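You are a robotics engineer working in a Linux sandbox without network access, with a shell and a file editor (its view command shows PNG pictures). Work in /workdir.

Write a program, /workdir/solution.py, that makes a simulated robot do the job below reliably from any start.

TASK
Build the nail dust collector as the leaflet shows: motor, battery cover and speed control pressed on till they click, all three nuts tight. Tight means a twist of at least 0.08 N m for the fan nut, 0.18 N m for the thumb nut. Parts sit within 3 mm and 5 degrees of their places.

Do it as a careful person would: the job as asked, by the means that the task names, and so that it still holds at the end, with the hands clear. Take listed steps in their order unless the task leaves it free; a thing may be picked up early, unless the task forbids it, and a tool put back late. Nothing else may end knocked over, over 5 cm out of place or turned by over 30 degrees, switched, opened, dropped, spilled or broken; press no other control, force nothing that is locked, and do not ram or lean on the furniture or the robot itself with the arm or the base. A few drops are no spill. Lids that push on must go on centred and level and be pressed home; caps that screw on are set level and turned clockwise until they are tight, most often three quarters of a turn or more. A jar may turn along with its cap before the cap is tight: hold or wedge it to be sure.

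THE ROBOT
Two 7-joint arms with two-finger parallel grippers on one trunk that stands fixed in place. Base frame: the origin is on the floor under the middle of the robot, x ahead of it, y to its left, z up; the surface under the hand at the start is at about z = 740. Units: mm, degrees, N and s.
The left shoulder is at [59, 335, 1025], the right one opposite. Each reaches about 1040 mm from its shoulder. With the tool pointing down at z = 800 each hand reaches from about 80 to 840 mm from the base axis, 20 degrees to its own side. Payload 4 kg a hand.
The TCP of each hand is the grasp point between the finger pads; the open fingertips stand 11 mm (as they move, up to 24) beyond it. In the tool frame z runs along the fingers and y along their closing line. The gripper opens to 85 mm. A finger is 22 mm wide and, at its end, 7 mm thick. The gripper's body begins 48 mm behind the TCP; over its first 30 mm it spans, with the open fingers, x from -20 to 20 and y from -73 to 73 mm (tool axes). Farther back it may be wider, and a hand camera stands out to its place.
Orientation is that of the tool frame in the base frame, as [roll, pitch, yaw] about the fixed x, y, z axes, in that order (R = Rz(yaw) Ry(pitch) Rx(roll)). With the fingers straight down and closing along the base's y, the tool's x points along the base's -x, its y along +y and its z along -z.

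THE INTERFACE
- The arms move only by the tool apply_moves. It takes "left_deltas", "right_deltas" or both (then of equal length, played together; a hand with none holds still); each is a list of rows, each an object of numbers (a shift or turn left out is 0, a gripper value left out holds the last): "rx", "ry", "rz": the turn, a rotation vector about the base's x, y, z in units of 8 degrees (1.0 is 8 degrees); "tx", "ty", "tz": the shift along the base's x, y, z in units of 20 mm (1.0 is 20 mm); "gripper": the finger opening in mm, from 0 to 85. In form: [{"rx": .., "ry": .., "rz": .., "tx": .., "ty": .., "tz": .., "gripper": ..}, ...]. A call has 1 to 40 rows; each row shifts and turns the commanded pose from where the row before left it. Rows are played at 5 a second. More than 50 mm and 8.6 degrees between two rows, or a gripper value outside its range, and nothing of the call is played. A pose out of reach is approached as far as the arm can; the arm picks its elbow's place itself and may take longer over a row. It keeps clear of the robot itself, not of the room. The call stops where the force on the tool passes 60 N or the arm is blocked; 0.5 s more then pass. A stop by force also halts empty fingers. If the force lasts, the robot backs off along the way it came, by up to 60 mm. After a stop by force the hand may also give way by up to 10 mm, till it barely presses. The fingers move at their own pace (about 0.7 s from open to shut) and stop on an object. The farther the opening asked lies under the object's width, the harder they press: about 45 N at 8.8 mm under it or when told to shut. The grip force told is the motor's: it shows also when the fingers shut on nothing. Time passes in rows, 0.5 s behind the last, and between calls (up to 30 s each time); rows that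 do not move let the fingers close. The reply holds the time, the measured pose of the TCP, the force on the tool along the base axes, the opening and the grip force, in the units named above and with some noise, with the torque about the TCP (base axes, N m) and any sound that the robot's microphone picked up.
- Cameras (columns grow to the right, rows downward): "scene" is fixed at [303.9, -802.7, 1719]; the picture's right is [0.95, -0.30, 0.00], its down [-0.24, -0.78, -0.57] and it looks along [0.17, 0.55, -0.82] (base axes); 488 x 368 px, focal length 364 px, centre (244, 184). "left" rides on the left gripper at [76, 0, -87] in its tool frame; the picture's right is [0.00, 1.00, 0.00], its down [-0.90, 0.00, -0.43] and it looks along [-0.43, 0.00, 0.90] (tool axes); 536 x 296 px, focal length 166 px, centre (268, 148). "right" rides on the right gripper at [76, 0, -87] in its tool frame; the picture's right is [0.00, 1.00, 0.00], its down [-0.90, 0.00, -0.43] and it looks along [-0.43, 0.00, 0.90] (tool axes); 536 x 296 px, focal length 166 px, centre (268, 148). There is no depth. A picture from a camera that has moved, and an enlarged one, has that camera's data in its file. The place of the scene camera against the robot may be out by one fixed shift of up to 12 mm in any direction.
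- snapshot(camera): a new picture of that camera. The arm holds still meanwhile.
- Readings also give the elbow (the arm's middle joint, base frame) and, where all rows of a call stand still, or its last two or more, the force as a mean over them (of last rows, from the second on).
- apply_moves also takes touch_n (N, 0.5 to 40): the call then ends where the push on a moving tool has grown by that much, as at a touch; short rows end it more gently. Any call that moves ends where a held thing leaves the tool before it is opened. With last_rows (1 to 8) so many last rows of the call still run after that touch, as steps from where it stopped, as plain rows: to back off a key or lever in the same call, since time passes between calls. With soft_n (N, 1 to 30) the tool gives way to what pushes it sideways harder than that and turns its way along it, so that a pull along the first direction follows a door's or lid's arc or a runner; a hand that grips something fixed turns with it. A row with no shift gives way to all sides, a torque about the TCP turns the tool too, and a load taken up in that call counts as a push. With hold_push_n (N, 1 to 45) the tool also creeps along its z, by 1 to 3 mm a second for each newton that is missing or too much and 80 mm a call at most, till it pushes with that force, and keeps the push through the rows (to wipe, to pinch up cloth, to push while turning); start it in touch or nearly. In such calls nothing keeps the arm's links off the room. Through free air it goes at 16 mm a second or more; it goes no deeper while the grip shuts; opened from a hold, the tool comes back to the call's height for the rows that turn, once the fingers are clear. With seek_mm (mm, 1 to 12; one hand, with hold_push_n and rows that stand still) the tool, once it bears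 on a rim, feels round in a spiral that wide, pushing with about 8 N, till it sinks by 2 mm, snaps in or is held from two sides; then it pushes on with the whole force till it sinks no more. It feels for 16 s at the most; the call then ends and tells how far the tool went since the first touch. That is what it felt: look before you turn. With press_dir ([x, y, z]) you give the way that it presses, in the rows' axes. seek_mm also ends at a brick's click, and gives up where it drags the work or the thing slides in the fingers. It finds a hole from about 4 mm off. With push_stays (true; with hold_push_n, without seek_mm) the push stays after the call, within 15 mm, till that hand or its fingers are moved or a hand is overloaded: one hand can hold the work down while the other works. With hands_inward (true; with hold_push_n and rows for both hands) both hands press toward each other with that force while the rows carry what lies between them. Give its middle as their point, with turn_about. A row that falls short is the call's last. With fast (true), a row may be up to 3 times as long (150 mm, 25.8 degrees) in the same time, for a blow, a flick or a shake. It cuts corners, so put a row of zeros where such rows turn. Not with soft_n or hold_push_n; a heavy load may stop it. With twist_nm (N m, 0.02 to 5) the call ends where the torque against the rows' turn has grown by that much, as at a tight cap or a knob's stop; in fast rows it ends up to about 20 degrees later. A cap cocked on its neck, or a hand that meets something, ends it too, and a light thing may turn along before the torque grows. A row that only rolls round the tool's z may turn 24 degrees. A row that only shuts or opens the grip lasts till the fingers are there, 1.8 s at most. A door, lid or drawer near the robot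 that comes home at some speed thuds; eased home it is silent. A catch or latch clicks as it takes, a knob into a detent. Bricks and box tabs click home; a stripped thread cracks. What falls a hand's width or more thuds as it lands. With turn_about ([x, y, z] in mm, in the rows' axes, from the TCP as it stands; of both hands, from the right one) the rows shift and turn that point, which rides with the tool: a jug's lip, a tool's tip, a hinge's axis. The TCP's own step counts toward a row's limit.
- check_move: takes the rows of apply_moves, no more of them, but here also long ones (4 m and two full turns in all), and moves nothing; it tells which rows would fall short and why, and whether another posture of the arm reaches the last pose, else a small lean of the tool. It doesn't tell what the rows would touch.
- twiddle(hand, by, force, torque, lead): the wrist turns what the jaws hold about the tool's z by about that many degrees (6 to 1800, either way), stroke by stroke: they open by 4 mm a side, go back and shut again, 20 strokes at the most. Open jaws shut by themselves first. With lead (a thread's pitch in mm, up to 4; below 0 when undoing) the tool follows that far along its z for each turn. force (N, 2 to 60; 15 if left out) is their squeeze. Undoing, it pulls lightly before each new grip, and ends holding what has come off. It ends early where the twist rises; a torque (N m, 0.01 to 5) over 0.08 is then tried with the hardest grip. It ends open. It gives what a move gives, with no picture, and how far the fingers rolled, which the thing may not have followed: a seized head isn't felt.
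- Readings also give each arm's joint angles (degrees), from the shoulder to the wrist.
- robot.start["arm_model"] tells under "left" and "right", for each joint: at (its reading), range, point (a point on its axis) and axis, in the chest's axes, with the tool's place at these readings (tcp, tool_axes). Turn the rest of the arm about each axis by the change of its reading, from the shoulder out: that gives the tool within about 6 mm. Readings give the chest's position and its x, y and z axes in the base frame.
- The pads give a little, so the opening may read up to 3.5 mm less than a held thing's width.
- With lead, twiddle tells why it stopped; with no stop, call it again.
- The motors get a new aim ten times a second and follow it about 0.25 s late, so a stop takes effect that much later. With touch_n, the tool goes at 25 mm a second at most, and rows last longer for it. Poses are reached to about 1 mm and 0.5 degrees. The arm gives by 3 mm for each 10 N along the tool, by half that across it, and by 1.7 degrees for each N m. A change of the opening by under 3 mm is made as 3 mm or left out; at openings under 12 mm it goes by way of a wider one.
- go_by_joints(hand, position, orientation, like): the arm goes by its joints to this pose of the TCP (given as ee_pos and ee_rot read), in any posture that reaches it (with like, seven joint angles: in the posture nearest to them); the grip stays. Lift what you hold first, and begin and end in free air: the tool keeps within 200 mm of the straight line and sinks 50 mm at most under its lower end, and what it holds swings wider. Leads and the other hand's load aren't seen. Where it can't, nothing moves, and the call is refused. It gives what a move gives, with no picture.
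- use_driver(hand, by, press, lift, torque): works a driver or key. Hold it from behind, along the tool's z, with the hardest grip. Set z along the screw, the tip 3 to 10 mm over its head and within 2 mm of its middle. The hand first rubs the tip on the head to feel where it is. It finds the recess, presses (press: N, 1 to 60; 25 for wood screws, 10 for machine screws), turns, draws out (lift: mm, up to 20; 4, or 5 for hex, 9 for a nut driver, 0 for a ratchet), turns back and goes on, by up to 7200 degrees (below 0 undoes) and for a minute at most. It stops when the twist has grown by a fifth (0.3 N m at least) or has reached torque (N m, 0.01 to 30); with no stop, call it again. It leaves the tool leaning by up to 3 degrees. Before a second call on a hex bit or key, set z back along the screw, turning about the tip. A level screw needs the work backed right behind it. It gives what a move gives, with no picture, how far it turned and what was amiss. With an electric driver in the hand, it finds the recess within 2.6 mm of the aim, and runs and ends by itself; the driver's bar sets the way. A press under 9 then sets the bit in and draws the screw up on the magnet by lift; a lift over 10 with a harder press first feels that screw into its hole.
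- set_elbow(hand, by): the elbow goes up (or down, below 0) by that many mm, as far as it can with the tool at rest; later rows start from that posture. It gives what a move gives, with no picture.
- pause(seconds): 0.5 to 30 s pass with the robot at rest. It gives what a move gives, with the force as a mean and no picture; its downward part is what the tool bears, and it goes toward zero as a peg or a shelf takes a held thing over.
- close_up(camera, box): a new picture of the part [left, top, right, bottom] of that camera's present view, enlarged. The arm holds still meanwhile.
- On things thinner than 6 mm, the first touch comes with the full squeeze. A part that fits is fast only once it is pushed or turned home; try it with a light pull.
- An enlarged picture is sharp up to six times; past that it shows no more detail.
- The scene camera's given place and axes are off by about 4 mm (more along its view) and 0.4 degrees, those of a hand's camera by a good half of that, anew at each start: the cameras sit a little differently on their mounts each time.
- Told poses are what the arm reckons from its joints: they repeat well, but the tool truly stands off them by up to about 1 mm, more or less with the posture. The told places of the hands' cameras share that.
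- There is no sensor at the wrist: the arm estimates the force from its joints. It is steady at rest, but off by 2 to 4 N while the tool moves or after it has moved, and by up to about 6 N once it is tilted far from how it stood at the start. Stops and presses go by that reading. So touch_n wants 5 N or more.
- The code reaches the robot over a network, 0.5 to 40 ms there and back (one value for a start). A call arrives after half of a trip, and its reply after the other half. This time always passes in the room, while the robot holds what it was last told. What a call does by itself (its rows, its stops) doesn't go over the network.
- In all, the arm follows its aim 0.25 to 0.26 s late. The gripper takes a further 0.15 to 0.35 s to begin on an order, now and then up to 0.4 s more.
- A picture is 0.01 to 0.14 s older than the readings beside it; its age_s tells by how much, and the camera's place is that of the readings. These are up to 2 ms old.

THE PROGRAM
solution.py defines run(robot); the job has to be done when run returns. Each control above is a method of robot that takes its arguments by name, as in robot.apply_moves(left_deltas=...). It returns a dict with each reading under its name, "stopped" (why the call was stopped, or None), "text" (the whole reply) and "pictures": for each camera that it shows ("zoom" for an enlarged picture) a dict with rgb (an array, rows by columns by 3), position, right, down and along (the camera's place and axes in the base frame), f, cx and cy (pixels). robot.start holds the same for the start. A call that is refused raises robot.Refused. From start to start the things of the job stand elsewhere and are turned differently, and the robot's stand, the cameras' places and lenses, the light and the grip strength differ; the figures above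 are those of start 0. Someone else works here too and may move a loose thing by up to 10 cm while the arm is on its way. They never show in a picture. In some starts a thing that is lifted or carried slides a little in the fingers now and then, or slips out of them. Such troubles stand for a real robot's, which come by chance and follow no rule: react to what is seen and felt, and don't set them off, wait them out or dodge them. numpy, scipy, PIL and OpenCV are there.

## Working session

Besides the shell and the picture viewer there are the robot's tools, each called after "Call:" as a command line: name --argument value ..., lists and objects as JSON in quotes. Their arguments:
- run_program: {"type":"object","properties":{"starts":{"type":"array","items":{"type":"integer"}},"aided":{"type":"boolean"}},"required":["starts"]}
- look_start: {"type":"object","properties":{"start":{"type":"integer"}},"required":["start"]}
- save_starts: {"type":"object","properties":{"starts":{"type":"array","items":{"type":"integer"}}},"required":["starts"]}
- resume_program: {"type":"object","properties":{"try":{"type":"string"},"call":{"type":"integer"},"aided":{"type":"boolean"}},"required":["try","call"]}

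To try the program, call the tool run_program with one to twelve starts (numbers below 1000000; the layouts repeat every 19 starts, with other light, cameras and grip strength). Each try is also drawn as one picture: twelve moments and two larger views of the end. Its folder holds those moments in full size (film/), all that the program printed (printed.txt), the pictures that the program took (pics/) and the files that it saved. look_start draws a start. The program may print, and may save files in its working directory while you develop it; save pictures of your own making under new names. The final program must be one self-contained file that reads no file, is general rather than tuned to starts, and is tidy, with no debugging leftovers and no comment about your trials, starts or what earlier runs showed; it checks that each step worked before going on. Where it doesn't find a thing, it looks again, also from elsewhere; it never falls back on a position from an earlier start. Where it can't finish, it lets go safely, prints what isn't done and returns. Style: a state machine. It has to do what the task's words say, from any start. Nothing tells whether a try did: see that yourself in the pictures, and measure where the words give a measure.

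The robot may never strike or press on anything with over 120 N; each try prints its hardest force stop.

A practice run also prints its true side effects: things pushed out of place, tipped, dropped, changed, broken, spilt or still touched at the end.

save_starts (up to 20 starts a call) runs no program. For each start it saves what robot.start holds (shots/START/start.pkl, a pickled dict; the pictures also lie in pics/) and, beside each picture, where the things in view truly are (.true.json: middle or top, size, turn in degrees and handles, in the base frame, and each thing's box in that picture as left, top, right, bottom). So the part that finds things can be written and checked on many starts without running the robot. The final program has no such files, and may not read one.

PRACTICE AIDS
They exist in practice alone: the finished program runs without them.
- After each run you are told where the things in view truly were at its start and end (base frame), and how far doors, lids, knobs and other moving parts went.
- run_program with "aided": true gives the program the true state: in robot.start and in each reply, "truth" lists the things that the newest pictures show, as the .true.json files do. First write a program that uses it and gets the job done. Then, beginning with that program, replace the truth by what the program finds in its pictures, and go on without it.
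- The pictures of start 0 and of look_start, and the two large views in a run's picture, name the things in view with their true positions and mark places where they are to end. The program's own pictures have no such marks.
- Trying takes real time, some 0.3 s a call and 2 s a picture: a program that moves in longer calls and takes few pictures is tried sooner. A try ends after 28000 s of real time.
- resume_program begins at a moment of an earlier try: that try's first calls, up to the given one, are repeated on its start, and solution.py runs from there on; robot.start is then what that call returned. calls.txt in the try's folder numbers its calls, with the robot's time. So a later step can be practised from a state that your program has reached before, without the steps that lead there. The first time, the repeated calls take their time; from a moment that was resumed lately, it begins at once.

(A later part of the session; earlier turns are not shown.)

View /workdir/v/a.png

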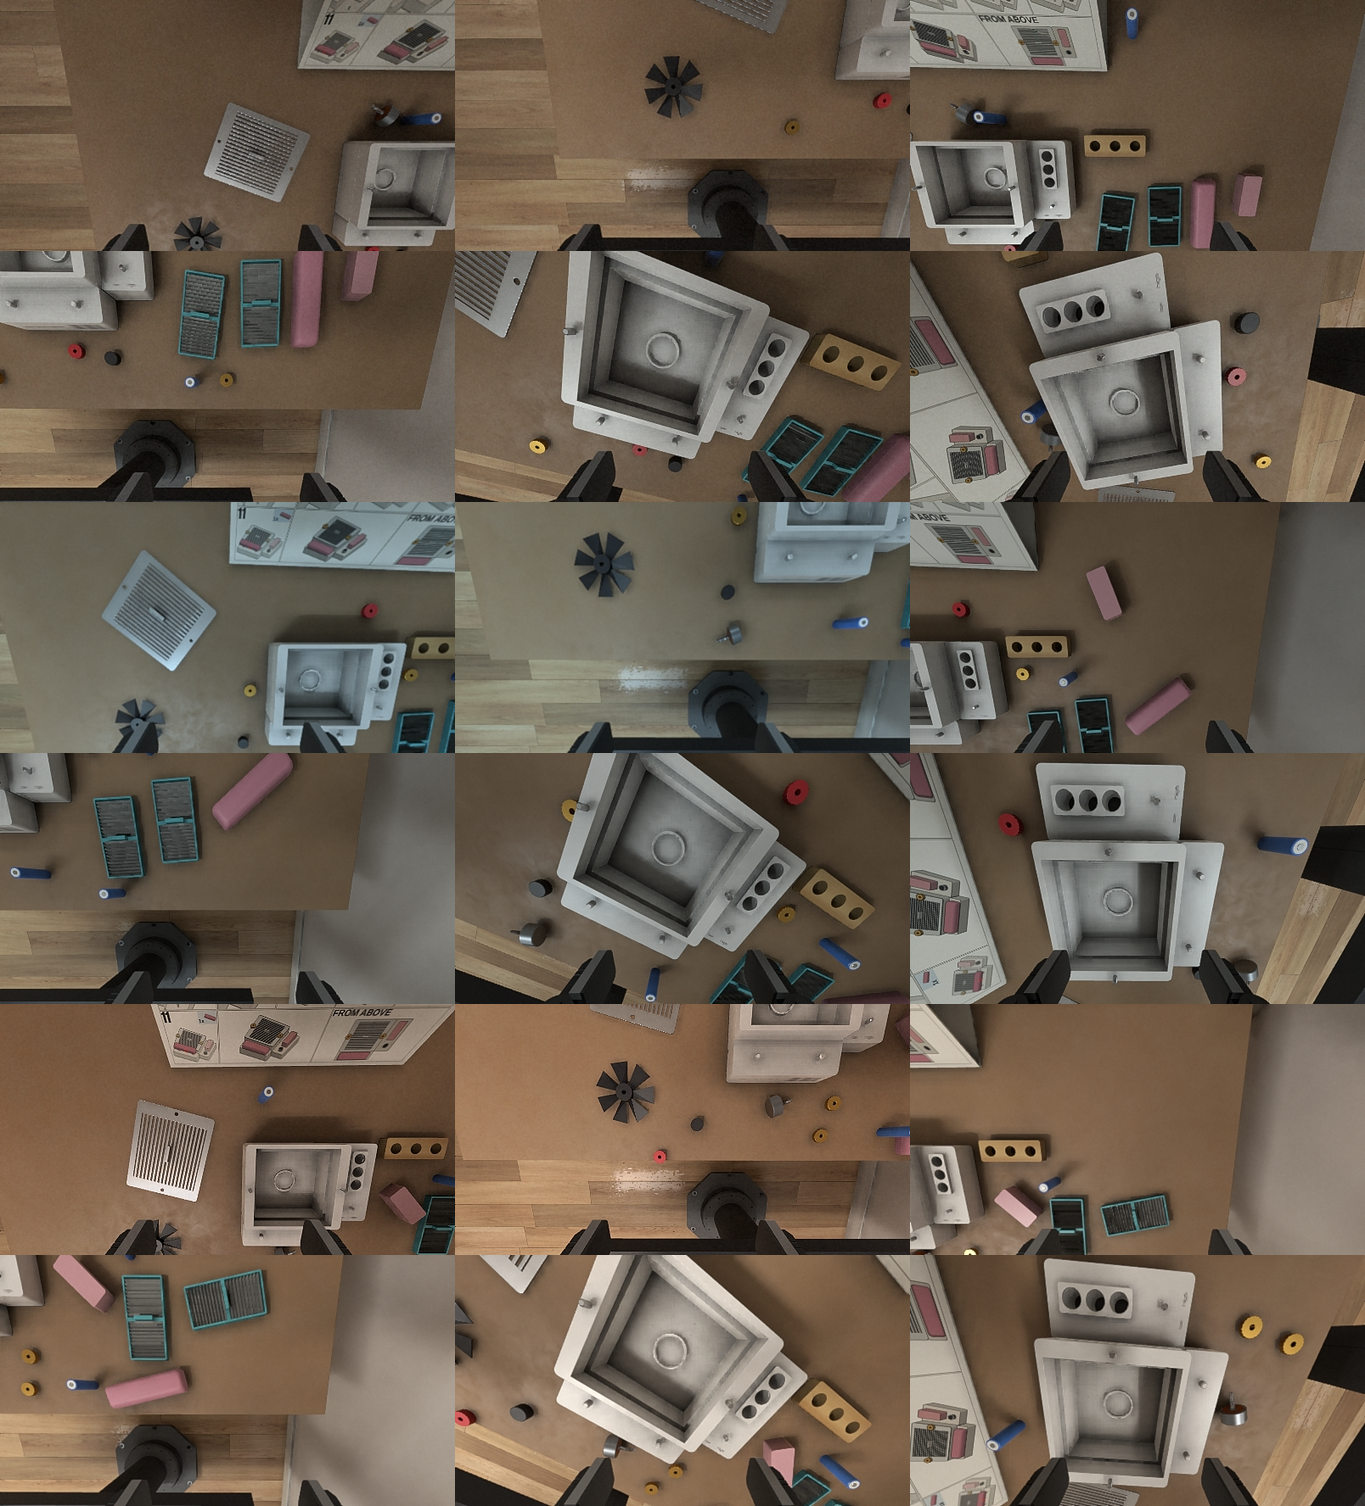

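```bash
cd /workdir; ls; ls src runs
```

```text
devfit.py
fith.py
last.sh
lib0.py
mont.py
pics
runs
shots
showstarts.py
solution.py
src
start0
t1.py
v
runs:
001_start0
003_start0
004_start0
005_start0
006_start2
007_start2
008_start2
009_start2
010_start2
011_start2
012_start2
013_start2
014_start2
015_start2
016_start2
017_start2
018_start2
019_start2
020_start0
020_start14
020_start17
020_start4
020_start5
020_start7

src:
a_core.py
a_geometry.py
b_shapes.py
c_vision.py
d_arm.py
dev_bot.py
dev_put.py
```

```bash
cd /workdir; cat src/a_geometry.py src/b_shapes.py
```

```text
"""Builds the nail dust collector with two arms and their hand cameras.

Every thing on the table has a small solid model. The models are fitted to the
edges in the hand cameras' pictures, which tells where a part lies, how it sits
in the fingers and where the housing stands. A state machine takes the parts in
the leaflet's order through finding, grasping, placing, fastening and checking.
Units are mm, degrees, N and N m, in the robot's base frame.
"""

import functools
import itertools
import math
from dataclasses import dataclass, field

import cv2
import numpy as np
from scipy.spatial import ConvexHull
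from scipy.spatial.transform import Rotation

HANDS = ("left", "right")
UP = np.array([0.0, 0.0, 1.0])
TABLE = 740.0


# ----------------------------------------------------------------------------
# Geometry
# ----------------------------------------------------------------------------

def vec(*values):
    return np.array(values, float)


def norm(v):
    return float(np.linalg.norm(v))


def unit(v):
    return v / np.maximum(np.linalg.norm(v, axis=-1, keepdims=True), 1e-9)


def wrap(angle, period=360.0):
    """The equivalent angle nearest to zero."""
    return (angle + period / 2) % period - period / 2


def rot_z(degrees):
    c, s = math.cos(math.radians(degrees)), math.sin(math.radians(degrees))
    return np.array([[c, -s, 0.0], [s, c, 0.0], [0.0, 0.0, 1.0]])


def rot_y(degrees):
    c, s = math.cos(math.radians(degrees)), math.sin(math.radians(degrees))
    return np.array([[c, 0.0, s], [0.0, 1.0, 0.0], [-s, 0.0, c]])


def from_rotvec(degrees):
    return Rotation.from_rotvec(degrees, degrees=True).as_matrix()


def to_rotvec(matrix):
    return Rotation.from_matrix(matrix).as_rotvec(degrees=True)


def heading(v):
    return math.degrees(math.atan2(v[1], v[0]))


def tool_down(yaw, lean=0.0):
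    """Tool axes with the camera on the side `yaw`; a lean lifts that side."""
    return rot_z(yaw) @ np.diag([1.0, -1.0, -1.0]) @ rot_y(lean)


class Pose:
    """A rigid transform."""

    def __init__(self, p=(0.0, 0.0, 0.0), R=None):
        self.p = np.array(p, float)
        self.R = np.eye(3) if R is None else np.array(R, float)

    def __matmul__(self, other):
        return Pose(self.p + self.R @ other.p, self.R @ other.R)

    def __call__(self, points):
        return np.asarray(points, float) @ self.R.T + self.p

    def inverse(self):
        return Pose(-self.R.T @ self.p, self.R.T)

    def shifted(self, by):
        return Pose(self.p + by, self.R)

    def raised(self, by):
        return self.shifted(UP * by)

    def at_height(self, z):
        return self.raised(z - self.p[2])

    @property
    def yaw(self):
        return heading(self.R[:, 0])

    @property
    def tilt(self):
        return math.degrees(math.acos(np.clip(self.R[2, 2], -1, 1)))


def upright(x, y, z, yaw=0.0):
    return Pose((x, y, z), rot_z(yaw))


class Kinematics:
    """Closed-form postures of one arm, close enough to choose among them."""

    def __init__(self, start, hand):
        model = start["arm_model"][hand]
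        points = np.array(model["point"], float)
        self.shoulder = vec(*points[0][:2], points[1][2]) + start["chest position"]
        self.upper = norm(points[3] - points[1])
        self.fore = norm(points[5] - points[3])
        self.hand = norm(np.array(model["tcp"]) - points[5])
        self.limits = np.array(model["range"], float)
        self.side = -float(np.sign(model["axis"][0][2]))

    def posture(self, tool, swivel=0.0):
        """Joint angles with the third joint at `swivel`, or None."""
        wrist = tool.p - self.hand * tool.R[:, 2] - self.shoulder
        cosine = (wrist @ wrist - self.upper ** 2 - self.fore ** 2) / (2 * self.upper * self.fore)
        if abs(cosine) > 1:
            return None
        elbow = math.degrees(math.acos(cosine))
        v = rot_z(swivel) @ (vec(0, 0, self.upper) + rot_y(elbow) @ vec(0, 0, self.fore))
        ahead = wrist[0] ** 2 + wrist[1] ** 2 - v[1] ** 2
        if ahead <= 0:
            return None
        ahead = math.sqrt(ahead)
        lift = heading((wrist[2], ahead)) - heading((v[2], v[0]))
        swing = heading(wrist) - heading((ahead, v[1]))
        m = (rot_z(swing) @ rot_y(lift) @ rot_z(swivel) @ rot_y(elbow)).T @ tool.R
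        bend = math.degrees(math.acos(np.clip(m[2, 2], -1, 1)))
        twist, roll = heading(m[:, 2]), wrap(heading((-m[2, 0], m[2, 1])) - 180)
        if abs(twist) > 120:
            twist, bend, roll = wrap(twist + 180), -bend, wrap(roll + 180)
        s = self.side
        return vec(-s * swing, lift, s * swivel, elbow, s * twist, bend, s * roll)

    def comfortable(self, tool):
        """An elbow-up posture that keeps off the joints' ends, or None."""
        room = vec(8, 8, 8, 3, 8, 4, 10)
        for swivel in (0, 20, -20, 40, -40):
            q = self.posture(tool, swivel)
            if q is None or q[3] < 19:
                return None
            if np.all(q > self.limits[:, 0] + room) and np.all(q < self.limits[:, 1] - room):
                return q
        return None

    def within_reach(self, tool):
        """The pose, leaned outward about the TCP as far as it takes, or None."""
        axis = rot_z(self.azimuth(tool.p)) @ vec(0, -1, 0)
        for lean in range(0, 50, 4):
            leaned = Pose(tool.p, from_rotvec(axis * lean) @ tool.R)
            if self.comfortable(leaned) is not None:
                return leaned
        return None

    def azimuth(self, point):
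        return heading(np.asarray(point)[:2] - self.shoulder[:2])


# ----------------------------------------------------------------------------
# Solid models
# ----------------------------------------------------------------------------

def spaced(a, b, spacing):
    """Evenly spaced points between a and b, the ends left out."""
    count = max(1, round(norm(b - a) / spacing))
    return a + (b - a) * ((np.arange(count) + 0.5) / count)[:, None]


def ring(radius, count, centre=(0.0, 0.0)):
    angles = np.arange(count) * 2 * np.pi / count
    return np.column_stack([np.cos(angles), np.sin(angles)]) * radius + centre


def rectangle(half_x, half_y, centre=(0.0, 0.0)):
    return vec((1, 1), (-1, 1), (-1, -1), (1, -1)) * (half_x, half_y) + centre


def level(outline, z):
    return np.column_stack([outline, np.full(len(outline), z)])


class Shape:
    """Convex blocks, which collide and hide things, and the edges a camera sees.

    An edge point with a radius stands for the outline of a rounded surface,
    which lies that far beside it as seen from the camera.
    """

    def __init__(self, spacing=2.5):
        self.spacing = spacing
        self.blocks = []
        self.corners = []
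        self.cloud = np.zeros((0, 3))
        self.edges = np.zeros((0, 7))

    def block(self, *layers):
        """The convex solid through these outlines, given with their heights."""
        outlines = [level(outline, z) for outline, z in layers]
        corners = np.vstack(outlines)
        self.blocks.append(np.unique(ConvexHull(corners).equations.round(5), axis=0))
        self.corners.append(corners)
        rims = [pair for o in outlines for pair in zip(o, np.roll(o, 1, 0))]
        posts = [pair for a, b in zip(outlines, outlines[1:]) for pair in zip(a, b)]
        between = [spaced(a, b, 8) for a, b in rims + posts if norm(b - a) > 8]
        self.cloud = np.vstack([self.cloud, corners, *between])
        return self

    def prism(self, outline, bottom, top):
        return self.block((outline, bottom), (outline, top))

    def _add_edges(self, points, tangents, radius):
        tangents = np.broadcast_to(tangents, points.shape)
        rows = np.column_stack([points, tangents, np.full(len(points), radius)])
        self.edges = np.vstack([self.edges, rows])
        return self

    def line(self, a, b, radius=0.0):
        a, b = vec(*a), vec(*b)
        for side in {radius, -radius}:
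            self._add_edges(spaced(a, b, self.spacing), unit(b - a), side)
        return self

    def loop(self, outline, z, corner=1.0, radius=0.0):
        """The sides of a level polygon, short of its rounded corners."""
        points = level(outline, z)
        for a, b in zip(points, np.roll(points, -1, 0)):
            inset = unit(b - a) * corner
            self.line(a + inset, b - inset, radius)
        return self

    def circle(self, radius, z, centre=(0.0, 0.0)):
        count = max(14, round(2 * np.pi * radius / self.spacing))
        tangents = level(ring(1, count), 0) @ rot_z(90).T
        return self._add_edges(level(ring(radius, count, centre), z), tangents, 0.0)

    def cylinder(self, radius, bottom, top, centre=(0.0, 0.0)):
        """A round block with the outlines of its sides."""
        self.prism(ring(radius, 16, centre), bottom, top)
        return self.line((*centre, bottom + 1), (*centre, top - 1), radius)

    @property
    def radius(self):
        return float(np.linalg.norm(self.cloud, axis=1).max())

    def distance(self, points):
        """How far the points are from the solid at least."""
        return np.min([(points @ b[:, :3].T + b[:, 3]).max(1) for b in self.blocks], 0)

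    def hides(self, points, eye, grow):
        """Whether the solid, grown by that much, lies between points and eye."""
        hidden = np.zeros(len(points), bool)
        for planes in self.blocks:
            near = points @ planes[:, :3].T + planes[:, 3] - grow
            far = planes[:, :3] @ eye + planes[:, 3] - grow
            with np.errstate(divide="ignore", invalid="ignore"):
                crossing = near / (near - far)
            enter = np.where(near > 0, np.where(far > 0, 2.0, crossing), 0.0).max(1)
            leave = np.where((near <= 0) & (far > 0), crossing, 1.0).min(1)
            hidden |= enter < leave
        return hidden


@dataclass(eq=False)
class Body:
    """A shape at a pose."""
    shape: Shape
    pose: Pose

    @property
    def cloud(self):
        return self.pose(self.shape.cloud)

    def hides(self, points, eye, grow):
        local = self.pose.inverse()
        return self.shape.hides(local(points), local(eye), grow)

    def gap(self, others, enough=25.0):
        """The least distance to these bodies, counted up to `enough`."""
        cloud, gap = self.cloud, enough
        for other in others:
            near = cloud[np.linalg.norm(cloud - other.pose.p, axis=1) < other.shape.radius + gap]
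            if len(near):
                gap = min(gap, other.shape.distance(other.pose.inverse()(near)).min(),
                          self.shape.distance(self.pose.inverse()(other.cloud)).min())
        return float(gap)


def fingertip(opening):
    """How far the fingertips stand beyond the TCP; they swing on a linkage."""
    sideways = 37.6 - (85 - opening) / 2
    return 11 + 13 * (math.sqrt(57.15 ** 2 - sideways ** 2) - 43.04) / 14.1


@functools.lru_cache(maxsize=None)
def hand_shape(opening):
    """The gripper with its camera and wrist, in the tool frame."""
    shape, tip, half = Shape(), fingertip(opening), opening / 2
    for side in (1, -1):
        def section(half_x, inner, outer):
            return rectangle(half_x, (outer - inner) / 2, (0, side * (half + (inner + outer) / 2)))
        shape.block((section(11, 0, 7), tip), (section(11, 0, 14), tip - 35))
        shape.block((section(14, 0, 14), tip - 35), (section(19, 0, 32), tip - 45),
                    (section(19, 0, 32), -48))
    shape.prism(rectangle(20, 61 + opening / 7), -78, -48)
    shape.prism(ring(46, 8), -310, -78)
    return shape.prism(rectangle(30, 30, (68, 0)), -130, -92)


def housing_shape():
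    """Origin under the chamber's middle, x to the back, the deck toward -y."""
    shape = Shape(5.0)
    for side in (1, -1):
        shape.prism(rectangle(3.2, 86, (side * 71.8, 0)), 0, 83)
        shape.prism(rectangle(75, 8.1, (0, side * 77.9)), 0, 83)
        shape.prism(ring(2.7, 6, (0, side * 78)), 83, 97)
        shape.prism(ring(3, 6, (-102, side * 50)), 52, 62)
    shape.prism(rectangle(75, 86), 0, 6)
    shape.prism(rectangle(75, 35, (0, -121)), 0, 42)
    shape.prism(rectangle(25, 86, (-100, 0)), 0, 52)
    shape.prism(rectangle(37.3, 13.25, (24, -124)), 42, 48)
    shape.loop(rectangle(75, 86), 82.6, 8).loop(rectangle(68.6, 69.8), 82.6, 4)
    shape.line((-66, -156, 41.6), (66, -156, 41.6))
    shape.line((-125, -77, 51.6), (-125, 77, 51.6))
    for side in (1, -1):
        shape.line((side * 75, -147, 41.6), (side * 75, -94, 41.6))
        shape.line((-116, side * 86, 51.6), (-83, side * 86, 51.6))
    shape.loop(rectangle(37.3, 13.25, (24, -124)), 47.6, 3)
    for x in (0, 24, 48):
        shape.circle(9.5, 47.6, (x, -124))
    return shape


def motor_shape():
    shape = Shape().cylinder(18, 0, 18).cylinder(3, 18, 44)
    return shape.circle(18, 0.3).circle(17.7, 17.8).circle(2.6, 43.8)


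def fan_shape():
    shape = Shape().cylinder(15.5, 0, 17).prism(ring(54, 14), 0, 1)
    return shape.circle(15.3, 16.9).circle(3.4, 16.9)


def nut_shape(height):
    shape = Shape(2.0).cylinder(12.7, 0, height)
    return shape.circle(12.6, height - 0.2).circle(3.3, height - 0.1).circle(12.6, 0.2)


def battery_shape():
    return Shape().cylinder(9, 0, 65).circle(8.8, 64.3).circle(9, 0.3)


def box_shape(half_x, half_y, height, corner):
    outline = rectangle(half_x, half_y)
    shape = Shape(3.0).prism(outline, 0, height)
    for x, y in outline:
        shape.line((x, y, 2), (x, y, height - 2))
    return shape.loop(outline, height, corner).loop(outline, 0, corner)


def knob_shape():
    return Shape(2.0).cylinder(12.5, 0, 16).circle(12.2, 15.8).circle(12.4, 0.2)


def filter_shape():
    shape = Shape(4.0).prism(rectangle(34, 67.5), 0, 13).prism(rectangle(15, 3), 13, 25)
    shape.loop(rectangle(34, 67.5), 12.8, 3).loop(rectangle(34, 67.5), 0.2, 3)
    return shape.loop(rectangle(15, 3), 24.8)


def grille_shape():
    shape = Shape(4.0).prism(rectangle(86, 75), 0, 3).prism(rectangle(17, 3), 3, 16)
    shape.loop(rectangle(86, 75), 2.8, 8).loop(rectangle(17, 3), 15.8)
    return shape.circle(3.6, 2.9, (78, 0)).circle(3.6, 2.9, (-78, 0))


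def pad_shape():
    shape = Shape(4.0).block((rectangle(75, 22), 0), (rectangle(75, 22), 24), (rectangle(69, 16), 31))
    return shape.loop(rectangle(67, 14), 23, 1, 8).loop(rectangle(75, 22), 0.3, 8)


def rack_shape():
    shape = box_shape(58, 20, 22, 3)
    for x in (-36, 0, 36):
        shape.circle(10, 22, (x, 0))
    return shape


def leaflet_shape():
    """The slope of the leaflet's board, origin at the middle of its lower edge."""
    return Shape().block((rectangle(97, 210, (97, 0)), 0), (rectangle(5, 210, (189, 0)), 265))


@dataclass(eq=False)
class Kind:
    """A sort of thing. The fingers close along its y axis, `tips` above its foot."""
    name: str
    shape: Shape
    colours: tuple
    turn: float = 180.0
    width: float = 0.0
    tips: float = 0.0

    @property
    def round(self):
        return self.turn < 180


HOUSING = Kind("housing", housing_shape(), ("grey",), 360)
RACK = Kind("battery rack", rack_shape(), ("wood",))
LEAFLET = Kind("leaflet", leaflet_shape(), ("grey",), 360)
MOTOR = Kind("fan motor", motor_shape(), ("grey", "black"), 0, 36, 8)
FAN = Kind("fan wheel", fan_shape(), ("black",), 360 / 7, 31, 9)
FAN_NUT = Kind("fan nut", nut_shape(11.4), ("red",), 0, 25.5, 2)
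BATTERY = Kind("battery", battery_shape(), ("blue",), 0, 18, 48)
COVER = Kind("battery cover", box_shape(41, 17, 33, 2), ("pink",), 180, 34, 15)
KNOB = Kind("speed control", knob_shape(), ("black",), 0, 25, 3)
FILTER = Kind("filter", filter_shape(), ("teal",), 180, 6, 15)
GRILLE = Kind("grille", grille_shape(), ("grey",), 180, 6, 5)
THUMB_NUT = Kind("thumb nut", nut_shape(12), ("gold",), 0, 25.5, 2)
PAD = Kind("wrist pad", pad_shape(), ("pink",), 180, 43, 19)


@dataclass(eq=False)
class Step:
    """One part's place in the housing.

    `entry` is the height of its foot above that place where it first meets
    what guides it. It is let go `drop` above the place, pressed till it
    clicks, or turned down its thread till the twist is `twist`.
    """
    kind: Kind
    place: Pose
    entry: float
    drop: float = 0.0
    clicks: bool = False
    twist: float = 0.0


STEPS = (
    Step(MOTOR, upright(0, 0, 6), 6, clicks=True),
    Step(FAN, upright(0, 0, 24), 26),
    Step(FAN_NUT, upright(0, 0, 41), 9, twist=0.08),
    Step(BATTERY, upright(48, -124, 5), 43),
    Step(BATTERY, upright(24, -124, 5), 43),
    Step(BATTERY, upright(0, -124, 5), 43),
    Step(COVER, upright(24, -124, 42), 28, clicks=True),
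    Step(KNOB, upright(-47, -124, 42), 10, clicks=True),
    Step(FILTER, upright(0, 34.7, 56, 90), 27),
    Step(FILTER, upright(0, -34.7, 56, 90), 27),
    Step(GRILLE, upright(0, 0, 83, 90), 14),
    Step(THUMB_NUT, upright(0, 78, 86), 11, twist=0.18),
    Step(THUMB_NUT, upright(0, -78, 86), 11, twist=0.18),
    Step(PAD, upright(-102, 0, 52, 90), 17, drop=16),
)
```

```bash
cd /workdir; cat src/c_vision.py src/d_arm.py
```

```text
# ----------------------------------------------------------------------------
# Pictures
# ----------------------------------------------------------------------------

CAMERA = Pose((76, 0, -87), rot_y(-25.47) @ rot_z(90))
CAMERA_F, CAMERA_SIZE = 166.3, vec(536, 296)


def sample(image, pixels):
    """Bilinear look-up at an array of pixel positions."""
    flat = pixels.reshape(-1, 2).astype(np.float32)
    padded = np.zeros((len(flat) // 512 + 1, 512, 2), np.float32)
    padded.reshape(-1, 2)[:len(flat)] = flat
    values = cv2.remap(image, padded, None, cv2.INTER_LINEAR, borderMode=cv2.BORDER_REPLICATE)
    return values.reshape(-1, *image.shape[2:])[:len(flat)].reshape(*pixels.shape[:-1], *image.shape[2:])


@dataclass(eq=False)
class Lens:
    """What has been learned about one hand's camera."""
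    mount: Pose = CAMERA
    table_colour: np.ndarray = None


class View:
    """A picture by a hand's camera, with the pose of that hand."""

    def __init__(self, picture, lens, position, opening):
        u, _, vt = np.linalg.svd(np.column_stack([picture[k] for k in ("right", "down", "along")]))
        self.tool = Pose(position, u @ vt @ CAMERA.R.T)
        self.hand = Body(hand_shape(round(opening)), self.tool)
        self.lens = lens
        self.rgb = np.asarray(picture["rgb"])
        self.f = float(picture["f"])
        self.centre = vec(picture["cx"], picture["cy"]) - 0.5
        self.size = vec(self.rgb.shape[1], self.rgb.shape[0])

    @property
    def camera(self):
        return self.tool @ self.lens.mount

    def project(self, points):
        local = self.camera.inverse()(points)
        return self.centre + self.f * local[..., :2] / np.maximum(local[..., 2:], 1.0)

    def rays(self, pixels):
        flat = (pixels - self.centre) / self.f
        return np.concatenate([flat, np.ones_like(flat[..., :1])], -1) @ self.camera.R.T

    def inside(self, pixels, margin=0.0):
        return np.all((pixels >= margin) & (pixels <= self.size - 1 - margin), -1)

    def scale(self, point):
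        """Pixels to a millimetre at that point."""
        return self.f / max(self.camera.inverse()(point)[2], 20.0)


# ----------------------------------------------------------------------------
# One arm
# ----------------------------------------------------------------------------

class Trouble(Exception):
    """Something did not go as planned; the step has to be taken up anew."""


class Slipped(Trouble):
    """The part has left the fingers."""


STILL = {"tx": 0.0}


class Arm:
    """Moves one arm and keeps its readings and its commanded pose."""

    def __init__(self, robot, name):
        self.robot, self.name = robot, name
        self.kinematics = Kinematics(robot.start, name)
        self.lens = Lens()
        self.sounds = []
        self.holding = False
        self._read(robot.start)
        self.command = self.pose

    def _read(self, reply):
        def reading(key):
            return reply[f"{self.name}_{key}"]
        self.pose = Pose(reading("ee_pos"), Rotation.from_euler("xyz", reading("ee_rot"), True).as_matrix())
        self.force = float(reading("ft_force")[2])
        self.twist = float(reading("wrist_torque")[2])
        self.opening = float(reading("width"))
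        self.squeeze = float(reading("finger_force"))
        self.stopped = str(reply.get("stopped") or "")
        self.text = reply["text"]
        for row in self.text.splitlines():
            if row.startswith("heard:"):
                self.sounds += row[6:].replace(",", " ").split()

    def _call(self, control, goal, **arguments):
        try:
            self._read(control(**arguments))
        except self.robot.Refused as refusal:
            raise Trouble(f"a move was refused: {refusal}") from refusal
        fell_short = "out of reach" in self.text
        self.command = self.pose if self.stopped or fell_short else goal
        if self.holding and ("left the tool" in self.stopped or self.squeeze < 3):
            self.holding = False
            raise Slipped("the part slipped out of the fingers")
        if "limit" in self.stopped or "blocked" in self.stopped:
            raise Trouble("the hand ran into something")
        if fell_short and norm(self.pose.p - goal.p) > 3:
            raise Trouble("a pose was out of reach")

    def _play(self, rows, goal, **options):
        self._call(self.robot.apply_moves, goal, **{f"{self.name}_deltas": rows}, **options)

    def line(self, goal, step=35.0, opening=None, touch=None):
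        """A straight move of `step` mm a row; True if it ended at a touch."""
        start = self.command
        shift, turn = goal.p - start.p, to_rotvec(goal.R @ start.R.T)
        count = int(np.clip(math.ceil(max(norm(shift) / step, norm(turn) / 6)), 1, 40))
        row = dict(zip(("tx", "ty", "tz", "rx", "ry", "rz"),
                       map(float, [*(shift / count / 20), *(turn / count / 8)])))
        if opening is not None:
            row["gripper"] = float(opening)
        self._play([row] * count, goal, **({"touch_n": touch} if touch else {}))
        if "on the row's line" in self.text:
            part = float((self.pose.p - start.p) @ shift / max(shift @ shift, 1e-9))
            self.command = Pose(start.p + shift * part, from_rotvec(turn * part) @ start.R)
        return bool(self.stopped)

    def trim(self, goal):
        """Takes out what the measured pose is off the goal."""
        for _ in range(2):
            error, turn = goal.p - self.pose.p, goal.R @ self.pose.R.T
            if norm(error[:2]) < 0.3 and abs(error[2]) < 1 and norm(to_rotvec(turn)) < 0.3:
                return
            self.line(Pose(self.command.p + error, turn @ self.command.R))

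    def jump(self, goal):
        """Goes through free air to the goal, or as upright over it as it can."""
        reachable = self.kinematics.within_reach(goal)
        if reachable is None:
            raise Trouble("a pose was out of reach")
        angles = Rotation.from_matrix(reachable.R).as_euler("xyz", True)
        self._call(self.robot.go_by_joints, reachable, hand=self.name,
                   position=reachable.p.tolist(), orientation=angles.tolist(),
                   like=self.kinematics.comfortable(reachable).tolist())

    def rise(self, height):
        """Goes straight up to at least that height."""
        if self.command.p[2] < height - 2:
            goal = self.command.at_height(height)
            self.line(self.kinematics.within_reach(goal) or goal, step=25)

    def grip(self, opening):
        self.holding = False
        self._play([{"gripper": float(np.clip(opening, 0, 85))}, STILL], self.command)

    def push(self, force, rows=7):
        """Bears down with that force for a while."""
        self._play([STILL] * rows, self.command, hold_push_n=force)
        self.command = self.command.at_height(self.pose.p[2] - 0.5 * max(self.force, 0.0))

    def roll(self, degrees, sink=0.0, step=24.0, twist=None):
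        """Turns clockwise while sinking by that much; returns how far it turned."""
        start, count = self.command, math.ceil(abs(degrees) / step)
        row = {"rz": -degrees / count / 8, "tz": -sink / count / 20}
        goal = Pose(start.p - UP * sink, rot_z(-degrees) @ start.R)
        self._play([row] * count, goal, **({"twist_nm": twist} if twist else {}))
        if not self.stopped:
            return degrees
        return degrees / 2 + wrap(start.yaw - self.pose.yaw - degrees / 2)

    def picture(self, box):
        reply = self.robot.close_up(camera=self.name, box=[float(v) for v in box])
        return reply["pictures"]["zoom"]

    def look(self, points, margin=6.0):
        """An enlarged view of these points and that much around them."""
        local = (self.pose @ CAMERA).inverse()(points)
        depth = np.maximum(local[:, 2:], 20.0)
        pixels = np.clip(CAMERA_SIZE / 2 + CAMERA_F * local[:, :2] / depth, 0, CAMERA_SIZE)
        low, high = pixels.min(0), pixels.max(0)
        share = ((high - low + 2 * margin * CAMERA_F / np.median(depth)) / CAMERA_SIZE).max()
        half = CAMERA_SIZE * np.clip(share, 1 / 6, 1) / 2
        middle = np.clip((low + high) / 2, half, CAMERA_SIZE - half)
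        picture = self.picture([*(middle - half), *(middle + half)])
        return View(picture, self.lens, self.pose.p, self.opening)

    def overview(self):
        """A sharp view of all that lies beyond the fingers, put together from four."""
        tiles = [[self.picture([x, y, x + 180, y + 99]) for x in (88, 268)] for y in (0, 99)]
        whole = dict(tiles[0][0], rgb=np.vstack([np.hstack([t["rgb"] for t in row]) for row in tiles]))
        return View(whole, self.lens, self.pose.p, self.opening)
```

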